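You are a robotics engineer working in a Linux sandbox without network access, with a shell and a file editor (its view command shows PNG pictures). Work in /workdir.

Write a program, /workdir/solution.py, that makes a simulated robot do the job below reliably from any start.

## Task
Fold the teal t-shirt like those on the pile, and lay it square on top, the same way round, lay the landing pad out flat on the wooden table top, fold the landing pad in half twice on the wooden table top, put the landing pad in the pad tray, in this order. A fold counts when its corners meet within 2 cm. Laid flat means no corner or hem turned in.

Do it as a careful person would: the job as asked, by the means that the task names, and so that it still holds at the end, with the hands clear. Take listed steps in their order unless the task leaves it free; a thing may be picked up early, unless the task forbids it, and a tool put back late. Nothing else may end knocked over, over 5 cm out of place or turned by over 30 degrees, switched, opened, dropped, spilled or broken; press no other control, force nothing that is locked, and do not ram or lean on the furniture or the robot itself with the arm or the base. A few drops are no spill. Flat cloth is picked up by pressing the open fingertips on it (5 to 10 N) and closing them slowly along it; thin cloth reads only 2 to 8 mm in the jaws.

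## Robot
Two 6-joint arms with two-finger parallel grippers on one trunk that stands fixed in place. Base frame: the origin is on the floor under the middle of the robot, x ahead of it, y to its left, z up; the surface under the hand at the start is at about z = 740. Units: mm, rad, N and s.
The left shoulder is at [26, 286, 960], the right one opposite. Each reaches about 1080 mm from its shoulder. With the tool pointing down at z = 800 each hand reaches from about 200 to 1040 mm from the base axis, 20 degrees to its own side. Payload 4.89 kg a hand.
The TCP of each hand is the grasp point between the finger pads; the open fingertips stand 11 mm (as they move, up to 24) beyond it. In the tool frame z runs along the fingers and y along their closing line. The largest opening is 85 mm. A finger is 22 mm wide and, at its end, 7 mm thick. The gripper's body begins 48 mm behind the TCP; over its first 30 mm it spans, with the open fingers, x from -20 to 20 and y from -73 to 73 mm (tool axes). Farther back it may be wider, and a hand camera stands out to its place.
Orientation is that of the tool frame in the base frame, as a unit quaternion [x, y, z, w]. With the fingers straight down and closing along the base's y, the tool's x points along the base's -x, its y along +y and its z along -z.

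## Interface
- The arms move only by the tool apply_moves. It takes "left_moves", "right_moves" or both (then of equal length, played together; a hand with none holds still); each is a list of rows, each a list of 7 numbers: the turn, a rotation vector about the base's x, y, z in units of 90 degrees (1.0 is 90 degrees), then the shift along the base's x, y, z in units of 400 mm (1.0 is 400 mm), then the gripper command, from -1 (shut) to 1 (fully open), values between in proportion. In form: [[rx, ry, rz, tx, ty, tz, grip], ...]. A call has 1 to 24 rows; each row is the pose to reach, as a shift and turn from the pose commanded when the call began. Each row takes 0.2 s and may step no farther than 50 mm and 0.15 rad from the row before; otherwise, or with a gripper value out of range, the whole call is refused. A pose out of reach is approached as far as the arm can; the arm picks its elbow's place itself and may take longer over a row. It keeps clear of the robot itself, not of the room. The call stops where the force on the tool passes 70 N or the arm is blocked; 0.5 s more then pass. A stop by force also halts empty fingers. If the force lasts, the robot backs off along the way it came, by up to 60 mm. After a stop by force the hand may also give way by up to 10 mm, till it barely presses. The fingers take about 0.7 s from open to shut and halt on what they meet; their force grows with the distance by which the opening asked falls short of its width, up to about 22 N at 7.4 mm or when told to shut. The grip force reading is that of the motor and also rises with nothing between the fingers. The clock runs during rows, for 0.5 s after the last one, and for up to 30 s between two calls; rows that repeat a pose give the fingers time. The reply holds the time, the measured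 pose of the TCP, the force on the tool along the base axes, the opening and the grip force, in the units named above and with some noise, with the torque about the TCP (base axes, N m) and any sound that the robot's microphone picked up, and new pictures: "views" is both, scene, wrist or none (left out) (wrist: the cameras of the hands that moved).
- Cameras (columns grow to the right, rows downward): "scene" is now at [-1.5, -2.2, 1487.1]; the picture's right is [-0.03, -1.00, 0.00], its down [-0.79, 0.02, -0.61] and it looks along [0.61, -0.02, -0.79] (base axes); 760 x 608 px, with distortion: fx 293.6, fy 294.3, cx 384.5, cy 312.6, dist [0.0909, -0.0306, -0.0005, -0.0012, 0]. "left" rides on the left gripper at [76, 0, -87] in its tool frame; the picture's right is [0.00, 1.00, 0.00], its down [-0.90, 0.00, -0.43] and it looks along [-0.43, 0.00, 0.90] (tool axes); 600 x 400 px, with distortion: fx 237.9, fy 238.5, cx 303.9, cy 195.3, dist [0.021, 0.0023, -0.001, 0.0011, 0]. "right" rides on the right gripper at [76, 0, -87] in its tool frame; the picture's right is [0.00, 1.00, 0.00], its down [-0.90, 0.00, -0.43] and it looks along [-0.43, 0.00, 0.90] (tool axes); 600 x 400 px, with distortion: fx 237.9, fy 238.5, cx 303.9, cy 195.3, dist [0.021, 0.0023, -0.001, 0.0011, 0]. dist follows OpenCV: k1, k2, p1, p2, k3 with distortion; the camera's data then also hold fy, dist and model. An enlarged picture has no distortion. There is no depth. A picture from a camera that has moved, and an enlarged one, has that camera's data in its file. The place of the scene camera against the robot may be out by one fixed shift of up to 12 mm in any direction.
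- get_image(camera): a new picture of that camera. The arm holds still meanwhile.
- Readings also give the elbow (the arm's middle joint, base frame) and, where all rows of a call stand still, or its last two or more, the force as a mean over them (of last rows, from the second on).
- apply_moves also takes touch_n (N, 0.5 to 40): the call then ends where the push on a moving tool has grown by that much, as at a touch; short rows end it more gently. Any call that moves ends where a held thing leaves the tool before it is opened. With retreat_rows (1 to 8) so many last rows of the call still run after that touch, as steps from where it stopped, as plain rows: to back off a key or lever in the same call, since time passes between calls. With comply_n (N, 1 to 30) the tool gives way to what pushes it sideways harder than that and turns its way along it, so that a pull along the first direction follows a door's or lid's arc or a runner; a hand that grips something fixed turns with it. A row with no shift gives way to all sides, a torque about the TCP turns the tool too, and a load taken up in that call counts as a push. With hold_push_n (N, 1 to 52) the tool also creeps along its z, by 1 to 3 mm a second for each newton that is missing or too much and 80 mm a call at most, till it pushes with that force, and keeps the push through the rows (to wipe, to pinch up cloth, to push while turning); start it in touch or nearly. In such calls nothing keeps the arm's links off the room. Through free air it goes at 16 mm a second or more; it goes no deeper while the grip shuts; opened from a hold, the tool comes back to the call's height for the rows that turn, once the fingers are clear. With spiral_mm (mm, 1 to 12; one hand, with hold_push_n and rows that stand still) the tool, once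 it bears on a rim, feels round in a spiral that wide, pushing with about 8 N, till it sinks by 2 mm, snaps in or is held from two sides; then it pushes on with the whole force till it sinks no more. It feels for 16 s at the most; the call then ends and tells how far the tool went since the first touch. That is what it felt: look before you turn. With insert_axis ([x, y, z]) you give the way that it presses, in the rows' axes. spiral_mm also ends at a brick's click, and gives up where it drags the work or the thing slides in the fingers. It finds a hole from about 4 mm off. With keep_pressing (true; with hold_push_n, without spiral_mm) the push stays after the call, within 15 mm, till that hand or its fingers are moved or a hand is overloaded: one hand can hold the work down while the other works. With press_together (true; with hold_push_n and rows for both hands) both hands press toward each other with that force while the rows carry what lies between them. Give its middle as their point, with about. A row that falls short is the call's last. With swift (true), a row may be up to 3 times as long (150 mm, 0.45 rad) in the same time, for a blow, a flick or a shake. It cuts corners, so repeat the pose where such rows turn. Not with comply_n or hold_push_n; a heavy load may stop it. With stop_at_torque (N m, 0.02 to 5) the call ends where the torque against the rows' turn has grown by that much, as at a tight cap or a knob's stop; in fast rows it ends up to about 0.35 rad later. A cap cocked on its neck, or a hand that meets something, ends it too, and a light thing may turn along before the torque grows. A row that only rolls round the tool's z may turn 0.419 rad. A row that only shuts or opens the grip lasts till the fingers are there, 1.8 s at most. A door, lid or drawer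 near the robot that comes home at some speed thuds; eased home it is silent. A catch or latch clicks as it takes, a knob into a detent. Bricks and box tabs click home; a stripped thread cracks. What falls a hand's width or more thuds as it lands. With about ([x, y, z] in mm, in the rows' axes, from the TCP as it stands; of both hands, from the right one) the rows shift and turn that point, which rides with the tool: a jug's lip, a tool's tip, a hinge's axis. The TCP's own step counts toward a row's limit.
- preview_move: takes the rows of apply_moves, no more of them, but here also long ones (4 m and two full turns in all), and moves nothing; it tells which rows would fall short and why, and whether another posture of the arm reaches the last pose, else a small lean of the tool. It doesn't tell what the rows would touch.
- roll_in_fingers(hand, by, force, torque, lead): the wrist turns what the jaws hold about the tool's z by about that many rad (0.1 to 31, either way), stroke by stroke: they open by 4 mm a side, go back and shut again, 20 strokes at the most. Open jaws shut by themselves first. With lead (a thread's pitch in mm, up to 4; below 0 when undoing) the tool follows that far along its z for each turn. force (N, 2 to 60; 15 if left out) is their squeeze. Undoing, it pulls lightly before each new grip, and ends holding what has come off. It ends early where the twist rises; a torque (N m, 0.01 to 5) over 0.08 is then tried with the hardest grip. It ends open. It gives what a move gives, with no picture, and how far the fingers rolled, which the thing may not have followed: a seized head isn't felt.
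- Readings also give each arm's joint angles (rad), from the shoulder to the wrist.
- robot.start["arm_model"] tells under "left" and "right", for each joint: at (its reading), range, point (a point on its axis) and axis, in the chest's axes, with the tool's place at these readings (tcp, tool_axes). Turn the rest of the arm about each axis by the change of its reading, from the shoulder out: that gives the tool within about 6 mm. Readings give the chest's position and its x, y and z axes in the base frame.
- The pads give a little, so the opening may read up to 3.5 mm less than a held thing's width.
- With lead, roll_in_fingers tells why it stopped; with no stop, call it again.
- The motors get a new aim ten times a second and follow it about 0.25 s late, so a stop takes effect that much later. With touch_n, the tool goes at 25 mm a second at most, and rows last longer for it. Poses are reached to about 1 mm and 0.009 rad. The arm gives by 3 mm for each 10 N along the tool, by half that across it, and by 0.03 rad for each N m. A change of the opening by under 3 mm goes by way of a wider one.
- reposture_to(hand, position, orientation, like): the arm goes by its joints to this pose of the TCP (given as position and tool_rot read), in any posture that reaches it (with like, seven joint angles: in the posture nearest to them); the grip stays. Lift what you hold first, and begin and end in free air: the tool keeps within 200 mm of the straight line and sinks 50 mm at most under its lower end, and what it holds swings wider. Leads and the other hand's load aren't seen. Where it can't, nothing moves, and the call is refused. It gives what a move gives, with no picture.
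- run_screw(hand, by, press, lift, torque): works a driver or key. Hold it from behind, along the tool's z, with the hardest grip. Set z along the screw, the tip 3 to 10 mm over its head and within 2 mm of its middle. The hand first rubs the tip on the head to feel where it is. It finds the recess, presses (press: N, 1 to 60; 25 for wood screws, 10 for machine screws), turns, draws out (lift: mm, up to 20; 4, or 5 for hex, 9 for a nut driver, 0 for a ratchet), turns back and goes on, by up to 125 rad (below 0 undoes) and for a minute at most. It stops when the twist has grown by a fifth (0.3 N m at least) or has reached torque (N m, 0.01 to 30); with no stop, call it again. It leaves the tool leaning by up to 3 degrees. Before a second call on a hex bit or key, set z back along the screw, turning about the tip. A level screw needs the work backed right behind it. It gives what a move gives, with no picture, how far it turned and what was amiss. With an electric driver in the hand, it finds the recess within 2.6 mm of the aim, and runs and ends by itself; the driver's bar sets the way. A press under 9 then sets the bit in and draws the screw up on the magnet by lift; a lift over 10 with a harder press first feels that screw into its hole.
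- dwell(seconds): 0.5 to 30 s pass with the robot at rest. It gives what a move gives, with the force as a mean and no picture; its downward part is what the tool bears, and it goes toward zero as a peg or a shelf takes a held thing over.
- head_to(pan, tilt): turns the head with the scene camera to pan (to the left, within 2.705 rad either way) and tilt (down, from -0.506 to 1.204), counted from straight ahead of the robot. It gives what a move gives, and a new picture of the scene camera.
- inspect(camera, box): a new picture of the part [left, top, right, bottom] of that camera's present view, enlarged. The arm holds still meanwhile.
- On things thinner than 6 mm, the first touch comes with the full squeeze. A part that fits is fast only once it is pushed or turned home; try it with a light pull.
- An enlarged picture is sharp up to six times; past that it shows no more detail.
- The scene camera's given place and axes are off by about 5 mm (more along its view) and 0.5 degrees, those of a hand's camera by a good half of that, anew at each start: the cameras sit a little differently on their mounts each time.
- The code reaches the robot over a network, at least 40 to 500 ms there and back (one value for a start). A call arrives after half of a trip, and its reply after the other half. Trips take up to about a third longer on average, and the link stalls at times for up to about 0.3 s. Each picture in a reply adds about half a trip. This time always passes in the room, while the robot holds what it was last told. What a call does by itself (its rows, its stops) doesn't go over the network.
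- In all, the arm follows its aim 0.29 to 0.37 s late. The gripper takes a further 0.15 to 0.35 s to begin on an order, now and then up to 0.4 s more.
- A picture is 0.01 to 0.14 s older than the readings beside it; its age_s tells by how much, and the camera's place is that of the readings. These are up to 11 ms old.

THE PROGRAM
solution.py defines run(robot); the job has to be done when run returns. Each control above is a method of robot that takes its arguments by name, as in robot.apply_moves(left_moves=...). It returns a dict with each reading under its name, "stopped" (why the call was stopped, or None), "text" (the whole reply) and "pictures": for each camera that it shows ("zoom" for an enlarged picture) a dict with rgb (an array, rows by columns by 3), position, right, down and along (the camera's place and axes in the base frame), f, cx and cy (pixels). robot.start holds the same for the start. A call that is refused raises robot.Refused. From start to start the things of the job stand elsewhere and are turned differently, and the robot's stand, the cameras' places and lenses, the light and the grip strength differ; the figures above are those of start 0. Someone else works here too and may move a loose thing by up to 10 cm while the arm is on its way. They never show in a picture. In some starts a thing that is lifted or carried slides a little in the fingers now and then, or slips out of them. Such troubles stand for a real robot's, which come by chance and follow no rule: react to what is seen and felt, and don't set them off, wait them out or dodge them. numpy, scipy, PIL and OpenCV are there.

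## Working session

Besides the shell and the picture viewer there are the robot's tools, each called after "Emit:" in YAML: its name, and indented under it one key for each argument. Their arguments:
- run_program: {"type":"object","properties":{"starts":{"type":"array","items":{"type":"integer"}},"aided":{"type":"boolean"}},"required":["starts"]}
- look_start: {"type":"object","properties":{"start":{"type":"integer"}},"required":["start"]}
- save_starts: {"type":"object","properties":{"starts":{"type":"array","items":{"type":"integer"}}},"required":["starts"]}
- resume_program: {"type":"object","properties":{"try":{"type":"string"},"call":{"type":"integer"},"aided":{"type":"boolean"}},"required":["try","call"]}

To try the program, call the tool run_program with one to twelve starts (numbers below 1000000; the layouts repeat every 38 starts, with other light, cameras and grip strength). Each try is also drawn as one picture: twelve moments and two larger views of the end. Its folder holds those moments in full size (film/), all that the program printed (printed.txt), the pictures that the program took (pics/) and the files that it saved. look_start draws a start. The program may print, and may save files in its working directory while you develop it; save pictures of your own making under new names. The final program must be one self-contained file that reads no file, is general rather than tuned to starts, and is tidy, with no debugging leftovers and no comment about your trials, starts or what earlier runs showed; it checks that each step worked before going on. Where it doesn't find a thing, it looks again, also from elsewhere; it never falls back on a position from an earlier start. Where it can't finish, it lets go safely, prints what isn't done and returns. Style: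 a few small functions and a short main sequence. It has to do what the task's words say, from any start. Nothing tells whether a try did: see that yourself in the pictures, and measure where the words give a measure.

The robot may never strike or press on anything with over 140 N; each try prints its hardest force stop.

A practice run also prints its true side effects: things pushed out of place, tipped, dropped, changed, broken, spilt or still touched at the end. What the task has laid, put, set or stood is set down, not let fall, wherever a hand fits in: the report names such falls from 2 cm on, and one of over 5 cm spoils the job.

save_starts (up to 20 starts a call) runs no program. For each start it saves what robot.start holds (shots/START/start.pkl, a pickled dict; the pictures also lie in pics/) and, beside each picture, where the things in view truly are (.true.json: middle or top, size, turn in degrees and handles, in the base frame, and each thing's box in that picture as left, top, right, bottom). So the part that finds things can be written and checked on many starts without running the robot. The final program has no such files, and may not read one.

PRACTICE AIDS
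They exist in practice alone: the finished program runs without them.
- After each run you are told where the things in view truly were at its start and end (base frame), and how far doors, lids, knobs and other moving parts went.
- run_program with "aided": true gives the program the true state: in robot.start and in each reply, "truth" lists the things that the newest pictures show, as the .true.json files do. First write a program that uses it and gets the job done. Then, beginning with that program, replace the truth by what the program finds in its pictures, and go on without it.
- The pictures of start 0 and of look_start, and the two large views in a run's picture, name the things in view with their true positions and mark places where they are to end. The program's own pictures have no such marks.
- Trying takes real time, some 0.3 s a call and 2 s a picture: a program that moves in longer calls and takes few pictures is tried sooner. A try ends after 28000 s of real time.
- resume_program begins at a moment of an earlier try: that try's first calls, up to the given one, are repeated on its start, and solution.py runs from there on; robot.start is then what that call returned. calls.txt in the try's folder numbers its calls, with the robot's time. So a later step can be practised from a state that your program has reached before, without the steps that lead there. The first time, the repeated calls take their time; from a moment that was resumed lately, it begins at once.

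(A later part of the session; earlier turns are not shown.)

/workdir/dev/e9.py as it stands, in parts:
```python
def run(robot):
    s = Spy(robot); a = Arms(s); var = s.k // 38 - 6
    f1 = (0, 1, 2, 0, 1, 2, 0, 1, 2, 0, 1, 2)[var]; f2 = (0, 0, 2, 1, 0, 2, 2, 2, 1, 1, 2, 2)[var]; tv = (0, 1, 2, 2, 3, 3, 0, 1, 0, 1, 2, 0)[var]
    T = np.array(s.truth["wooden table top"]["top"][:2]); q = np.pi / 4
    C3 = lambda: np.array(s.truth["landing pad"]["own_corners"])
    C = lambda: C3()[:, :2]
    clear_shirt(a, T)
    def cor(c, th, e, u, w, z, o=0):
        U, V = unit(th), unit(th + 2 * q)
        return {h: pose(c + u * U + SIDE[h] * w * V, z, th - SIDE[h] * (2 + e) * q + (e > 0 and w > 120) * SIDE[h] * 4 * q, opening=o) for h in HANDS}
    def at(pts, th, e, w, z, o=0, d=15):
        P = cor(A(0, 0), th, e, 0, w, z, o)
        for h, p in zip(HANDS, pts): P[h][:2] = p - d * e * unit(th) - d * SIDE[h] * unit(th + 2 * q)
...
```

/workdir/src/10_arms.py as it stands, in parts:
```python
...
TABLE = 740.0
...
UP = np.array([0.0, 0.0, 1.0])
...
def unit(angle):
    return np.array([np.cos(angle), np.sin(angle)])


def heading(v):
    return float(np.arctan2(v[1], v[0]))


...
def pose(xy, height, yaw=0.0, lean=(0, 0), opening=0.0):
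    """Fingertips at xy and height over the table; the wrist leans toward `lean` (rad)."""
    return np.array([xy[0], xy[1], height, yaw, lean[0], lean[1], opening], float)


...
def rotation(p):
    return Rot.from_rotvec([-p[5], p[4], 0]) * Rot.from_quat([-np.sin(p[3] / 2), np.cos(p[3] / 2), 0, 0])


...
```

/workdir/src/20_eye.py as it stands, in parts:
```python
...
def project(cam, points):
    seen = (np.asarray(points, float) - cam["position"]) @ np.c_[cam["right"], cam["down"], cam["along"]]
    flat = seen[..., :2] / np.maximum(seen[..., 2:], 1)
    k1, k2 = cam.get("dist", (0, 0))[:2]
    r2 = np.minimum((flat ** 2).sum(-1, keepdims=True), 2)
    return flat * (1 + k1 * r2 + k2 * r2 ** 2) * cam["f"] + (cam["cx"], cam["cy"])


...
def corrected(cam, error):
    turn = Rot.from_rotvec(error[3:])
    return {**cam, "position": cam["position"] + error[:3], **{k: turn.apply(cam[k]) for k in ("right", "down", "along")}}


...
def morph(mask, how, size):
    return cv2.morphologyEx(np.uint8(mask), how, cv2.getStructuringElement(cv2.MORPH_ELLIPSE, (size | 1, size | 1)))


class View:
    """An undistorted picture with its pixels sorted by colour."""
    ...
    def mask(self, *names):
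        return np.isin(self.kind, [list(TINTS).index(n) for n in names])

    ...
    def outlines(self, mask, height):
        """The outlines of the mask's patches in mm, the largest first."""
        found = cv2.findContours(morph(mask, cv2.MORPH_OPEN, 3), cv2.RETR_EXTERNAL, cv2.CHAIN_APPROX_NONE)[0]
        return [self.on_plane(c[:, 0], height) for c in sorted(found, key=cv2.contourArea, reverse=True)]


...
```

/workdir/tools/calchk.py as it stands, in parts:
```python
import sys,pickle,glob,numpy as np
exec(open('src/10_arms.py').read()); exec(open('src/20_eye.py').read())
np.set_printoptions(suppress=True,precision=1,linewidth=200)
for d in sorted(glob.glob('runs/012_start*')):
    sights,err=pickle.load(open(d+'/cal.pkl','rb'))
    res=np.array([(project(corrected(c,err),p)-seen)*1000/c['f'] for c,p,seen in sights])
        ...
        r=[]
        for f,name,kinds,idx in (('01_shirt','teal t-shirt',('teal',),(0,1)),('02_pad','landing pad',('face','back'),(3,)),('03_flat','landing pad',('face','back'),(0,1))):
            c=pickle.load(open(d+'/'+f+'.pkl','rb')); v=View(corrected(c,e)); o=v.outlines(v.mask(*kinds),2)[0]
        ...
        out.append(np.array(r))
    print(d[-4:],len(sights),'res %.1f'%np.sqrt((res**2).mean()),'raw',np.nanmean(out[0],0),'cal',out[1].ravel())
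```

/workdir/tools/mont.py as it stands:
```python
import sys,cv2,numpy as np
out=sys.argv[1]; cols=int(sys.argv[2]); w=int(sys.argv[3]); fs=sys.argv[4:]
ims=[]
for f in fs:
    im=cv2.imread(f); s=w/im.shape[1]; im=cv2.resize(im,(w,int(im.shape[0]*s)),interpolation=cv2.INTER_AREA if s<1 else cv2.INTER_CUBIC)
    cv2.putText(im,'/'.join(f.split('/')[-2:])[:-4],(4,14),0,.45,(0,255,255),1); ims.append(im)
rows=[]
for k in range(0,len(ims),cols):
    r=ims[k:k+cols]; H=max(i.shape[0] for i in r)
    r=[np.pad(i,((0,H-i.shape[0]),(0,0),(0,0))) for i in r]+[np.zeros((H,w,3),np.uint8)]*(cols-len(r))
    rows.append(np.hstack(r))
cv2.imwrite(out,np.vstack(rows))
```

View /workdir/my/a.png

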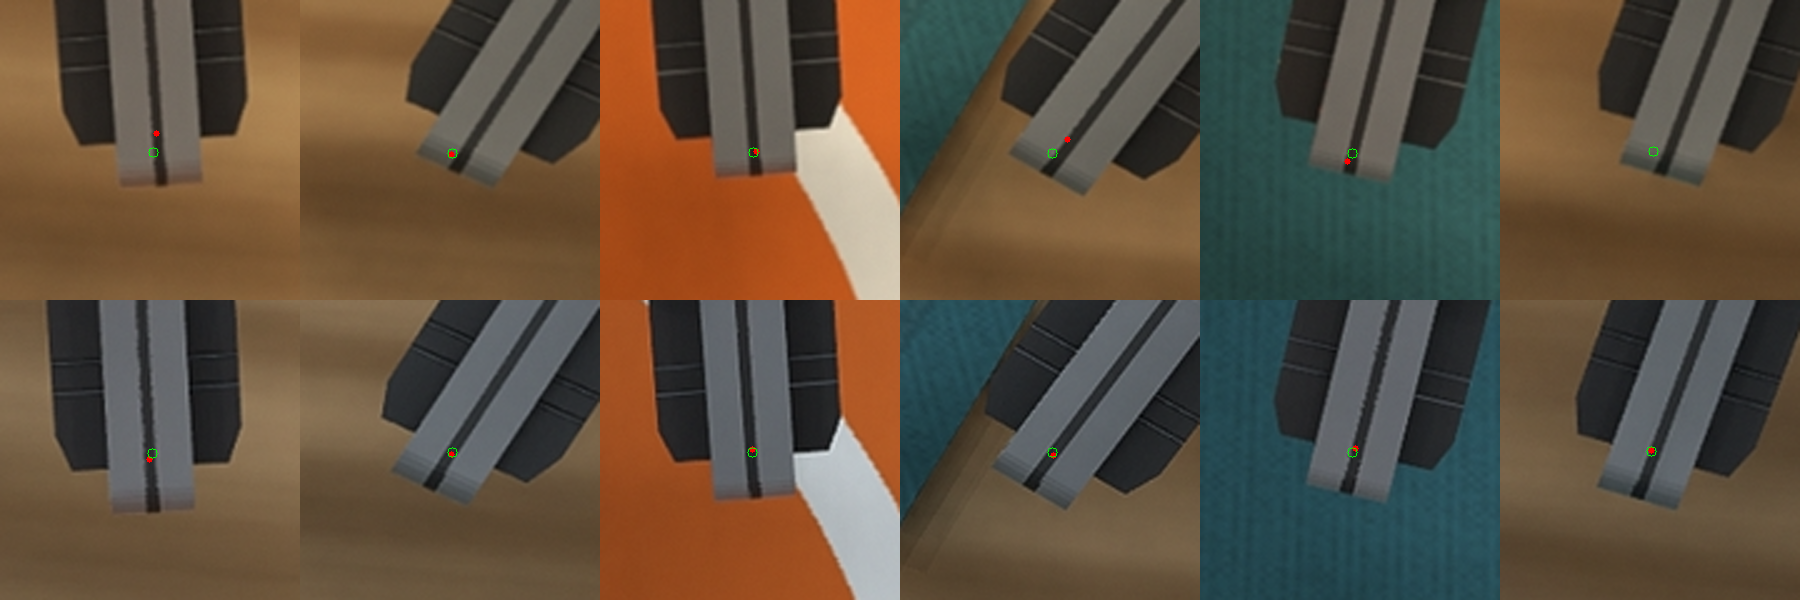

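```bash
cd /workdir && ls -d runs/*start166; ls runs/*start166/*.png; cat dev/e9.py; cat > /tmp/g.py <<'EOF'
import sys,pickle,glob,numpy as np
exec(open('src/10_arms.py').read()); exec(open('src/20_eye.py').read())
np.set_printoptions(suppress=True,precision=1,linewidth=200)
spots=[(720, 150), (720, -450),(470, 100), (520, -380),(480, -80), (740, -240)]
def ft(cam,p,off):
    edge = p[:3] + TABLE * UP + rotation(p).apply(off)
    at, back = project(cam, [edge, edge - rotation(p).apply(UP)])
    step = at - back
    light = cv2.GaussianBlur(np.float32(cam["rgb"]), (0, 0), 1).max(-1)
    pixels = np.stack(np.indices(light.shape)[::-1], -1)
    ahead, aside = np.moveaxis((pixels - at) @ np.c_[step, [-step[1], step[0]]] / (step @ step), -1, 0)
    near = (np.abs(aside) < 45) & (np.abs(ahead+10) < 45)
    dark = near & (morph(light < 1.55 * np.percentile(light[near], 3), cv2.MORPH_OPEN, 7) > 0)
    end = np.percentile(ahead[dark], 99.5)
    middle = np.mean(np.percentile(aside[dark & (ahead > end - 10)],[3,97]))
    return cam, edge, at + end * step + middle * np.array([-step[1], step[0]])
for off in ([11,0,-7],):
  for d in sorted(glob.glob('runs/012_start*')):
    s0,err=pickle.load(open(d+'/cal.pkl','rb')); sights=[]
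    for (c,e,seen),xy in zip(s0,spots):
        p=pose(xy,90,heading(xy),.45*unit(heading(xy))); p[:3]=e-TABLE*UP-rotation(p).apply([11,0,0]); sights.append(ft(c,p,off))
    scale = np.repeat([8, 0.008], 3)
    def misfit(e): return np.concatenate([e] + [(project(corrected(c, e * scale), p) - seen) * 1000 / c["f"] for c, p, seen in sights])
    err = least_squares(misfit, np.zeros(6), loss="soft_l1").x * scale
    res=misfit(err/scale)[6:]; r=[]
    for f,name,kinds,idx in (('01_shirt','teal t-shirt',('teal',),((0,1),)),('02_pad','landing pad',('face','back'),((0,3),(2,3),(1,2))),('03_flat','landing pad',('face','back'),((0,1),))):
        c=pickle.load(open(d+'/'+f+'.pkl','rb')); v=View(corrected(c,err)); o=v.outlines(v.mask(*kinds),2)[0]
        C=np.array(c['truth'][name]['own_corners'])[:,:2]
        for i,j in idx:
            U=unit(heading(C[j]-C[i])); N=np.array([-U[1],U[0]]); N*=np.sign(N[np.argmax(abs(N))]); L=np.linalg.norm(C[j]-C[i])
            u=(o-C[i])@U; n=(o-C[i])@N
            r.append(np.mean(n[(abs(n)<10)&((abs(u-18)<6)|(abs(u-L+18)<6))]))
    print(d[-4:],'res %.1f'%np.sqrt((res**2).mean()),np.array(r))
EOF
python3 /tmp/g.py 2>&1 | grep -v -i warn
```

```text
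runs/008_start166
runs/008_start166/01_strip.png
runs/008_start166/02_pack.png
runs/008_start166/03_hang.png
runs/008_start166/04_end.png
runs/008_start166/05_top.png
runs/008_start166/film.png

def run(robot):
    s = Spy(robot); a = Arms(s); var = s.k // 38 - 6
    f1 = (0, 1, 2, 0, 1, 2, 0, 1, 2, 0, 1, 2)[var]; f2 = (0, 0, 2, 1, 0, 2, 2, 2, 1, 1, 2, 2)[var]; tv = (0, 1, 2, 2, 3, 3, 0, 1, 0, 1, 2, 0)[var]
    T = np.array(s.truth["wooden table top"]["top"][:2]); q = np.pi / 4
    C3 = lambda: np.array(s.truth["landing pad"]["own_corners"])
    C = lambda: C3()[:, :2]
    clear_shirt(a, T)
    def cor(c, th, e, u, w, z, o=0):
        U, V = unit(th), unit(th + 2 * q)
        return {h: pose(c + u * U + SIDE[h] * w * V, z, th - SIDE[h] * (2 + e) * q + (e > 0 and w > 120) * SIDE[h] * 4 * q, opening=o) for h in HANDS}
    def at(pts, th, e, w, z, o=0, d=15):
        P = cor(A(0, 0), th, e, 0, w, z, o)
        for h, p in zip(HANDS, pts): P[h][:2] = p - d * e * unit(th) - d * SIDE[h] * unit(th + 2 * q)
        return P
    def two(c, th, w, u, z, t=0, o=0, out=0):
        U, V = unit(th), unit(th + 2 * q)
        return {h: pose(c + u * U + SIDE[h] * w * V, z, th - SIDE[h] * 2 * q, t * U + out * SIDE[h] * V, o) for h in HANDS}
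    def clay(m, th, e, w, target):
        # the held end is at e*190 from m; the pack ends between m-95 and m+95
        K = lambda u, z: cor(m, th, e, e * u, w, z)
        a.go(K(170, 50)); s.say("lifted"); print("LIFT", C3()[:, 2] - 740)
        a.go(K(100, 250), K(130, 395), pace=35); s.say("hang")
        a.go(K(110, 365), K(-90, 175), pace=22); s.zoom("rev", m, 220, 60)
        P = at(target(), th, e, w, 9); U = e * unit(th)
        a.go(*[{h: moved(p, np.r_[-du * U, dz]) for h, p in P.items()} for du, dz in ((85, 112), (20, 34), (0, 0))], pace=18)
    c = C(); th = heading(c[3] - c[2]) - 2 * q; m = c.mean(0)
    pinch(a, at(c[[3, 2]], th, 1, 175, 0, 78), 6)
    m1, t1 = A(600, -80), .7
    a.go(cor(m, th, 1, 100, 173, 200), cor(m, th, 1, 60, 173, 400), cor(m1, t1, 1, -210, 173, 395)); s.say("hang")
    a.go(cor(m1, t1, 1, -190, 173, 365), cor(m1, t1, 1, 150, 173, 35), cor(m1, t1, 1, 175, 173, 6), pace=30)
    letgo(a, HANDS, 60); park(a); s.zoom("flat", m1, 260)
    c = C(); m1 = c.mean(0); t1 = heading(c[3] + c[2] - c[0] - c[1]); U = unit(t1); V = unit(t1 + 2 * q)
    if f1 < 2:
        P = two(m1, t1, 172, 0, 2, o=48)
        for h, ij in zip(HANDS, ([0, 3], [1, 2])): P[h][:2] = c[ij].mean(0) - SIDE[h] * 17 * V - 10 * f1 * U
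        w = np.linalg.norm(P["left"][:2] - P["right"][:2]) / 2 + 1
        pinch(a, P, 7)
        a.go(two(m1, t1, w, 0, 200), two(m1, t1, w, -110, 195), pace=30); s.say("hang")
        a.go(two(m1, t1, w, -105, 175), two(m1, t1, w, 80, 10, .6), pace=20)
        letgo(a, HANDS)
    else:
        pinch(a, at(c[[0, 1]], t1, -1, 175, 0, 78), 6)
        clay(m1, t1, -1, 174, lambda: C()[[3, 2]])
        letgo(a, HANDS, 60)
    park(a); s.zoom("fold1", m1, 220)
    c = C(); R = np.c_[U, V]; print("FOLD1", f1, (c[0] - c[3]) @ R, (c[1] - c[2]) @ R)
    P = at(c[[0, 1]], t1, -1, 175, 5, 0, 24)
    a.go({h: moved(p, 40 * UP) for h, p in P.items()}); a.go(P, pace=20)
    now = {h: a.at(h) for h in HANDS}; by = dict(zip(HANDS, c[[3, 2]] - c[[0, 1]] + (8 if f2 == 0 else 0) * U))
    a.play([now, now] + [{h: moved(p, np.r_[f * by[h], 0]) for h, p in now.items()} for f in (.25, .5, .75, 1)], hold_push_n=3)
    letgo(a, HANDS, 0); park(a); s.zoom("slid", m1, 220)
    c = C(); print("SLID", f2, (c[0] - c[3]) @ R, (c[1] - c[2]) @ R)
    t2 = heading(c[1] + c[2] - c[0] - c[3]); U = unit(t2); V = unit(t2 + 2 * q); m2 = c[[2, 3]].mean(0) + 94 * V
    if f2 < 2:
        if f2 == 0:
            P = two(m2 - 5 * V, t2, 80, 0, 4, o=56, out=.2); pinch(a, P, 7); w = 81
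        else:
            for v in (55, 0):
                pinch(a, {"left": two(m2, t2, v, 0, 4, o=60)["left"]}, 8); letgo(a, ["left"], 24)
            pinch(a, two(m2, t2, 72, 0, 4, o=50, out=.2), 8); w = 73
        a.go(two(m2, t2, w, 0, 200, out=.2), two(m2, t2, w, 110, 195, out=.2), pace=30); s.say("hang"); s.zoom("rev", m2 + 80 * U, 220, 60)
        a.go(two(m2, t2, w, 105, 175, out=.2), two(m2, t2, w, -80, 12, -.6, out=.2), pace=20)
        letgo(a, HANDS)
    else:
        e = c[[1, 2]].mean(0)
        pinch(a, at([e + 184 * V, e], t2, 1, 80, 0, 78), 6)
        clay(m2, t2, 1, 77, lambda: [C()[[0, 3]].mean(0) + 184 * V, C()[[0, 3]].mean(0)])
        letgo(a, HANDS, 50)
    park(a); s.zoom("fold2", m2, 150)
    c = C(); print("FOLD2", f2, ((c[:3] - c[3]) @ np.c_[U, V]).round().tolist())
    e = c.mean(0); m = e - 92 * U + 92 * V
    L = lambda *x, **k: {"left": pose(*x, **k)}
    d, r, o, turn, lean, z = [(4 * q, 72, 62, -2 * q, .12, 4), (4 * q, 72, 56, -4 * q, 0, 8), (3 * q, 105, 80, 0, 0, 0), (-q, 109, 80, 0, 0, 0)][tv]
    d += t2; d2 = (2 * q, 2 * q, q, q)[tv]
    pinch(a, L(m + r * unit(d), z, d + turn, lean * unit(d), o), 7)
    tr = A(*s.truth["pad tray"]["top"][:2])
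    a.go(L(m + (r + 10) * unit(d), 50, d + turn), L(m + (r + 90) * unit((d + q) / 2), 50, q + turn), L(tr + r * unit(d2) + (-30, -290), 80, d2 + turn), L(tr + r * unit(d2) + (0, -110), 85, d2 + turn), pace=22); s.zoom("drag", tr - (0, 80), 160, 30)
    print("DRAG", tv, (C3()[:3] - C3()[3]).tolist())
    a.go(L(tr + r * unit(d2) + (0, -10), 60, d2 + turn), L(tr + r * unit(d2) + (0, 8), 20, d2 + turn, (0, .5 * (tv == 0))), pace=15)
    letgo(a, ["left"], 34); park(a); s.zoom("end", tr, 110)
    print("END", tv, (C3()[:3] - C3()[3]).tolist())
  return _methods._mean(a, axis=axis, dtype=dtype,
  ret = ret.dtype.type(ret / rcount)
t252 res 0.4 [-0.6 -2.6  2.3 -1.7 -2.6]
t290 res 0.3 [-0.3 -3.9  0.6 -2.   0.5]
t328 res 0.5 [-0.3 -2.6  1.8 -1.5  nan]
t366 res 2.9 [-0.7 -4.   1.7 -1.  -2.8]
t404 res 0.4 [-1.  -3.9  1.7 -1.7 -2.2]
t442 res 0.4 [-0.3 -2.9  2.  -1.7 -1.8]
t480 res 21.2 [-0.  -4.7  2.5 -2.  -2.9]
t518 res 0.3 [-0.9 -2.3  1.4 -2.  -3. ]
t556 res 0.3 [-0.2 -3.1  1.9 -1.9 -3.4]
t594 res 0.3 [ 0.1 -2.6  2.4 -1.5 -6.6]
t632 res 2.6 [-0.6 -2.5  1.8 -0.9 -7. ]
t670 res 0.3 [-1.1 -2.2  1.6 -1.7 -4.5]
```

```bash
cd /workdir && python3 tools/mont.py my/a.png 3 620 runs/008_start166/0[1-5]*.png shots/5/pics/*scene.png; grep TRUE runs/008_start166/log.txt | cut -c1-150 | tail -12; ls shots/5/pics; python3 - <<'EOF'
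import json,glob
for f in glob.glob('/workdir/shots/5/pics/*scene*.true.json'):
    for o in json.load(open(f)) if isinstance(json.load(open(f)),list) else json.load(open(f))['things']: print(str(o)[:700])
EOF
```

```text
    TRUE land [[[346,383,754],[343,173,741],[559,177,741],[557,368,741]],None,798,0.35]
    TRUE teal [[[324,41,742],[325,-245,742],[672,-331,742],[680,133,743]],[759,-78,742],765,0.96]
    TRUE teal [[[487,82,1044],[492,78,839],[740,-166,756],[760,-139,951]],[807,-212,1011],1103,0.13]
    TRUE teal [[[366,-64,876],[419,-12,742],[733,-164,742],[643,-280,782]],[694,-348,843],934,0.36]
    TRUE teal [[[445,32,742],[419,-11,742],[734,-164,741],[655,-259,745]],[752,-277,744],770,0.52]
    TRUE teal [[[469,28,742],[424,-30,741],[722,-156,741],[640,-248,745]],[736,-264,742],768,0.48]
    TRUE teal [[[660,-72,768],[648,-222,762],[656,-140,796],[676,-169,838]],[687,-145,777],988,0.11]
    TRUE teal [[[625,-68,748],[607,-225,745],[601,-141,747],[566,-165,755]],[631,-141,742],782,0.28]
    TRUE teal [[[625,-68,748],[608,-225,744],[601,-141,747],[566,-165,750]],[632,-142,742],778,0.29]
    TRUE teal [[[625,-82,749],[609,-235,745],[598,-153,749],[565,-179,750]],[632,-160,742],782,0.27]
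    TRUE teal [[[582,-327,748],[564,-462,804],[558,-397,782],[521,-409,801]],[584,-411,775],869,0.23]
    TRUE teal [[[577,-409,789],[563,-566,783],[557,-502,790],[521,-520,799]],[587,-509,783],833,0.27]
000_left.json
000_left.png
000_left.true.json
000_right.json
000_right.png
000_right.true.json
000_scene.json
000_scene.png
000_scene.true.json
{'name': 'teal t-shirt', 'centre': [556.0, -250.0, 742.0], 'corners': [[325.0, -83.0, 742.0], [325.0, -416.0, 742.0], [671.0, -502.0, 743.0], [671.0, 2.0, 743.0]], 'top_z': 748.0, 'own_corners': [[325.0, -83.0, 742.0], [325.0, -416.0, 742.0], [671.0, -502.0, 743.0], [671.0, 2.0, 743.0]], 'lies_open': 1.0, 'neck': [759.0, -250.0, 742.0], 'box': [396, 278, 597, 436]}
{'name': 'landing pad', 'centre': [453.0, 119.0, 755.0], 'corners': [[343.0, 23.0, 741.0], [555.0, 9.0, 741.0], [557.0, 218.0, 741.0], [346.0, 233.0, 754.0]], 'top_z': 798.0, 'own_corners': [[346.0, 233.0, 754.0], [343.0, 23.0, 741.0], [559.0, 27.0, 741.0], [557.0, 218.0, 741.0]], 'lies_open': 0.35, 'box': [286, 324, 399, 415]}
{'name': 'wooden table top', 'top': [655.0, -250.0, 740.0], 'size': [1580.0, 730.0], 'yaw': -90.0}
{'name': 'pad tray', 'top': [736.0, 277.0, 744.0], 'size': [257.0, 257.0], 'yaw': 84.0}
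{'name': 'pad tray', 'centre': [736.0, 277.0, 757.0], 'size': [265.0, 265.0, 35.0], 'yaw': 84.0, 'tilt': 0, 'foot_top_z': [740.0, 775.0], 'box': [241, 241, 358, 321]}
{'name': 'folded teal t-shirt', 'centre': [495.0, -655.0, 771.0], 'size': [189.0, 229.0, 21.0], 'yaw': -89.0, 'tilt': 0, 'foot_top_z': [761.0, 782.0], 'box': [632, 325, 760, 412]}
{'name': 'folded teal t-shirt', 'centre': [505.0, -651.0, 750.0], 'size': [189.0, 229.0, 21.0], 'yaw': -91.0, 'tilt': 0, 'foot_top_z': [738.0, 762.0], 'box': [625, 327, 744, 414]}
```

View /workdir/my/a.png

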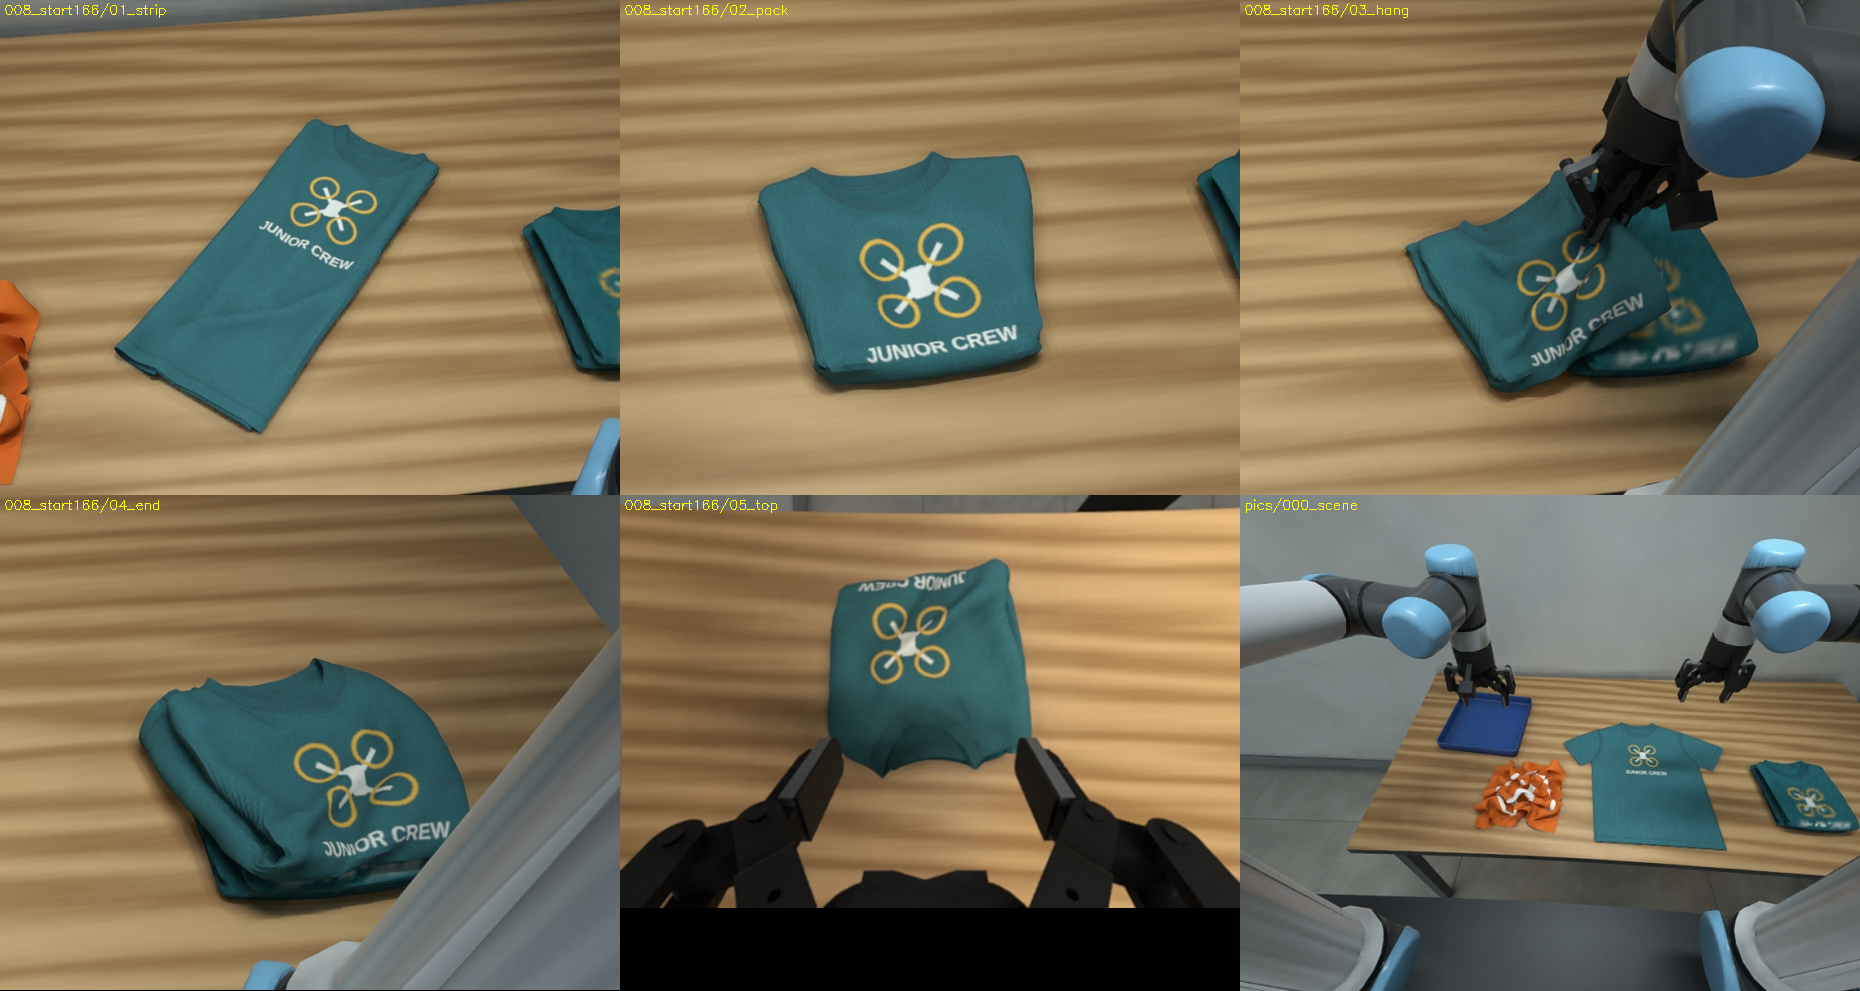

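```bash
cd /workdir && cat > /tmp/h.py <<'EOF'
import sys,pickle,glob,json,numpy as np
exec(open('src/10_arms.py').read()); exec(open('src/20_eye.py').read())
np.set_printoptions(suppress=True,precision=2,linewidth=200)
fs=[];L={}
for k in range(38):
    s=pickle.load(open(f'shots/{k}/start.pkl','rb')); c=s['pictures']['scene']; fs.append((c['f'],c['dist'][0],*c['position']))
    th={}
    for f in glob.glob(f'shots/{k}/pics/*.true.json'):
        j=json.load(open(f))
        for o in j if isinstance(j,list) else j['things']:
            if o['name'].startswith('folded') and o['centre'][2]<760: continue
            th.setdefault(o['name'],{}).update(o)
    L[k]=th
fs=np.array(fs); print(fs.min(0),fs.max(0),np.sort(fs[:,0]).round()); pickle.dump(L,open('my/layouts.pkl','wb'))
print([k for k in s if k!='pictures'])
for k,th in L.items():
    T=np.array(th['wooden table top']['top'][:2]); p=th['landing pad']; C=np.array(p['own_corners'])[:,:2]; t=th.get('pad tray',{})
    print(k,T.astype(int),'pad',(C.mean(0)-T).astype(int),int(np.degrees(heading(C[3]-C[0]))),p['lies_open'],'tray',(np.array(t.get('top',t.get('centre',[0,0]))[:2])-T).astype(int),int(t.get('yaw',0))%90,end=' | ' if k%2==0 else '\n')
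EOF
python3 /tmp/h.py
```

```text
[ 288.9     0.09  -17.8   -12.8  1471.  ] [ 390.4     0.09    8.1    16.7  1502.1 ] [289. 289. 291. 294. 294. 294. 301. 301. 302. 302. 305. 305. 306. 321. 321. 324. 327. 328. 328. 329. 331. 334. 334. 335. 335. 341. 342. 345. 346. 348. 349. 351. 357. 357. 359. 362. 362. 390.]
['stopped', 'text', 'time_s', 'left_position', 'left_tool_rot', 'left_wrist_force', 'left_torque', 'left_opening', 'left_grip_force', 'left_joint angles', 'left_elbow', 'right_position', 'right_tool_rot', 'right_wrist_force', 'right_torque', 'right_opening', 'right_grip_force', 'right_joint angles', 'right_elbow', 'chest position', 'chest axes', 'head pan, tilt', 'arm_model']
0 [ 705 -300] pad [-189  420] 7 1.0 tray [205 636] 9 | 1 [ 555 -250] pad [-203  375] -4 0.35 tray [110 615] 1
2 [ 605 -150] pad [-209  399] -1 1.0 tray [198 438] 17 | 3 [ 705 -150] pad [-216  413] 6 1.0 tray [163 403] 1
4 [ 705 -300] pad [-179  408] 2 1.0 tray [190 473] 26 | 5 [ 655 -250] pad [-203  375] -4 0.35 tray [ 81 527] 84
6 [ 655 -100] pad [-182  412] -3 1.0 tray [155 590] 25 | 7 [ 655 -200] pad [-216  422] -5 0.99 tray [132 596] 6
8 [ 605 -250] pad [-219  412] 5 0.98 tray [127 625] 72 | 9 [ 655 -200] pad [-192  423] -15 1.0 tray [175 577] 84
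10 [ 705 -100] pad [-204  434] 0 1.0 tray [151 427] 89 | 11 [ 705 -250] pad [-203  375] -3 0.35 tray [148 583] 70
12 [ 755 -200] pad [-200  412] 2 1.0 tray [139 644] 85 | 13 [ 755 -150] pad [-213  416] 7 1.0 tray [163 507] 74
14 [ 655 -100] pad [-203  375] -4 0.35 tray [ 83 590] 85 | 15 [ 605 -200] pad [-203  375] -4 0.35 tray [158 472] 39
16 [ 705 -200] pad [-198  421] 1 1.0 tray [165 602] 13 | 17 [ 705 -250] pad [-190  419] 7 1.0 tray [154 638] 5
18 [ 655 -200] pad [-201  409] 6 1.0 tray [187 427] 80 | 19 [ 655 -200] pad [-212  425] 0 1.0 tray [145 588] 73
20 [ 755 -150] pad [-211  408] -3 1.0 tray [193 434] 18 | 21 [ 605 -150] pad [-216  417] -4 0.98 tray [141 590] 75
22 [ 755 -250] pad [-202  420] -13 1.0 tray [150 600] 34 | 23 [ 605 -250] pad [-203  375] -4 0.35 tray [103 636] 8
24 [ 655 -200] pad [-196  428] -5 1.0 tray [231 639] 89 | 25 [ 655 -150] pad [-208  420] 0 0.99 tray [125 495] 53
26 [ 755 -150] pad [-216  426] -16 0.98 tray [211 501] 84 | 27 [ 655 -150] pad [-203  375] -4 0.35 tray [-10 659] 3
28 [ 705 -200] pad [-203  375] -3 0.35 tray [105 467] 70 | 29 [ 605 -200] pad [-203  375] -4 0.35 tray [107 505] 81
30 [ 655 -300] pad [-198  431] 15 1.0 tray [186 475] 31 | 31 [ 655 -200] pad [-213  436] -18 0.97 tray [177 559] 47
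32 [ 755 -150] pad [-203  375] -4 0.35 tray [ 83 577] 2 | 33 [ 705 -100] pad [-214  417] 3 1.0 tray [211 562] 16
34 [ 705 -150] pad [-220  413] 0 0.95 tray [101 556] 4 | 35 [ 705 -150] pad [-217  407] 0 0.99 tray [122 529] 5
36 [ 755 -250] pad [-213  418] 0 1.0 tray [122 554] 83 | 37 [ 755 -300] pad [-191  410] 0 1.0 tray [179 526] 5
```

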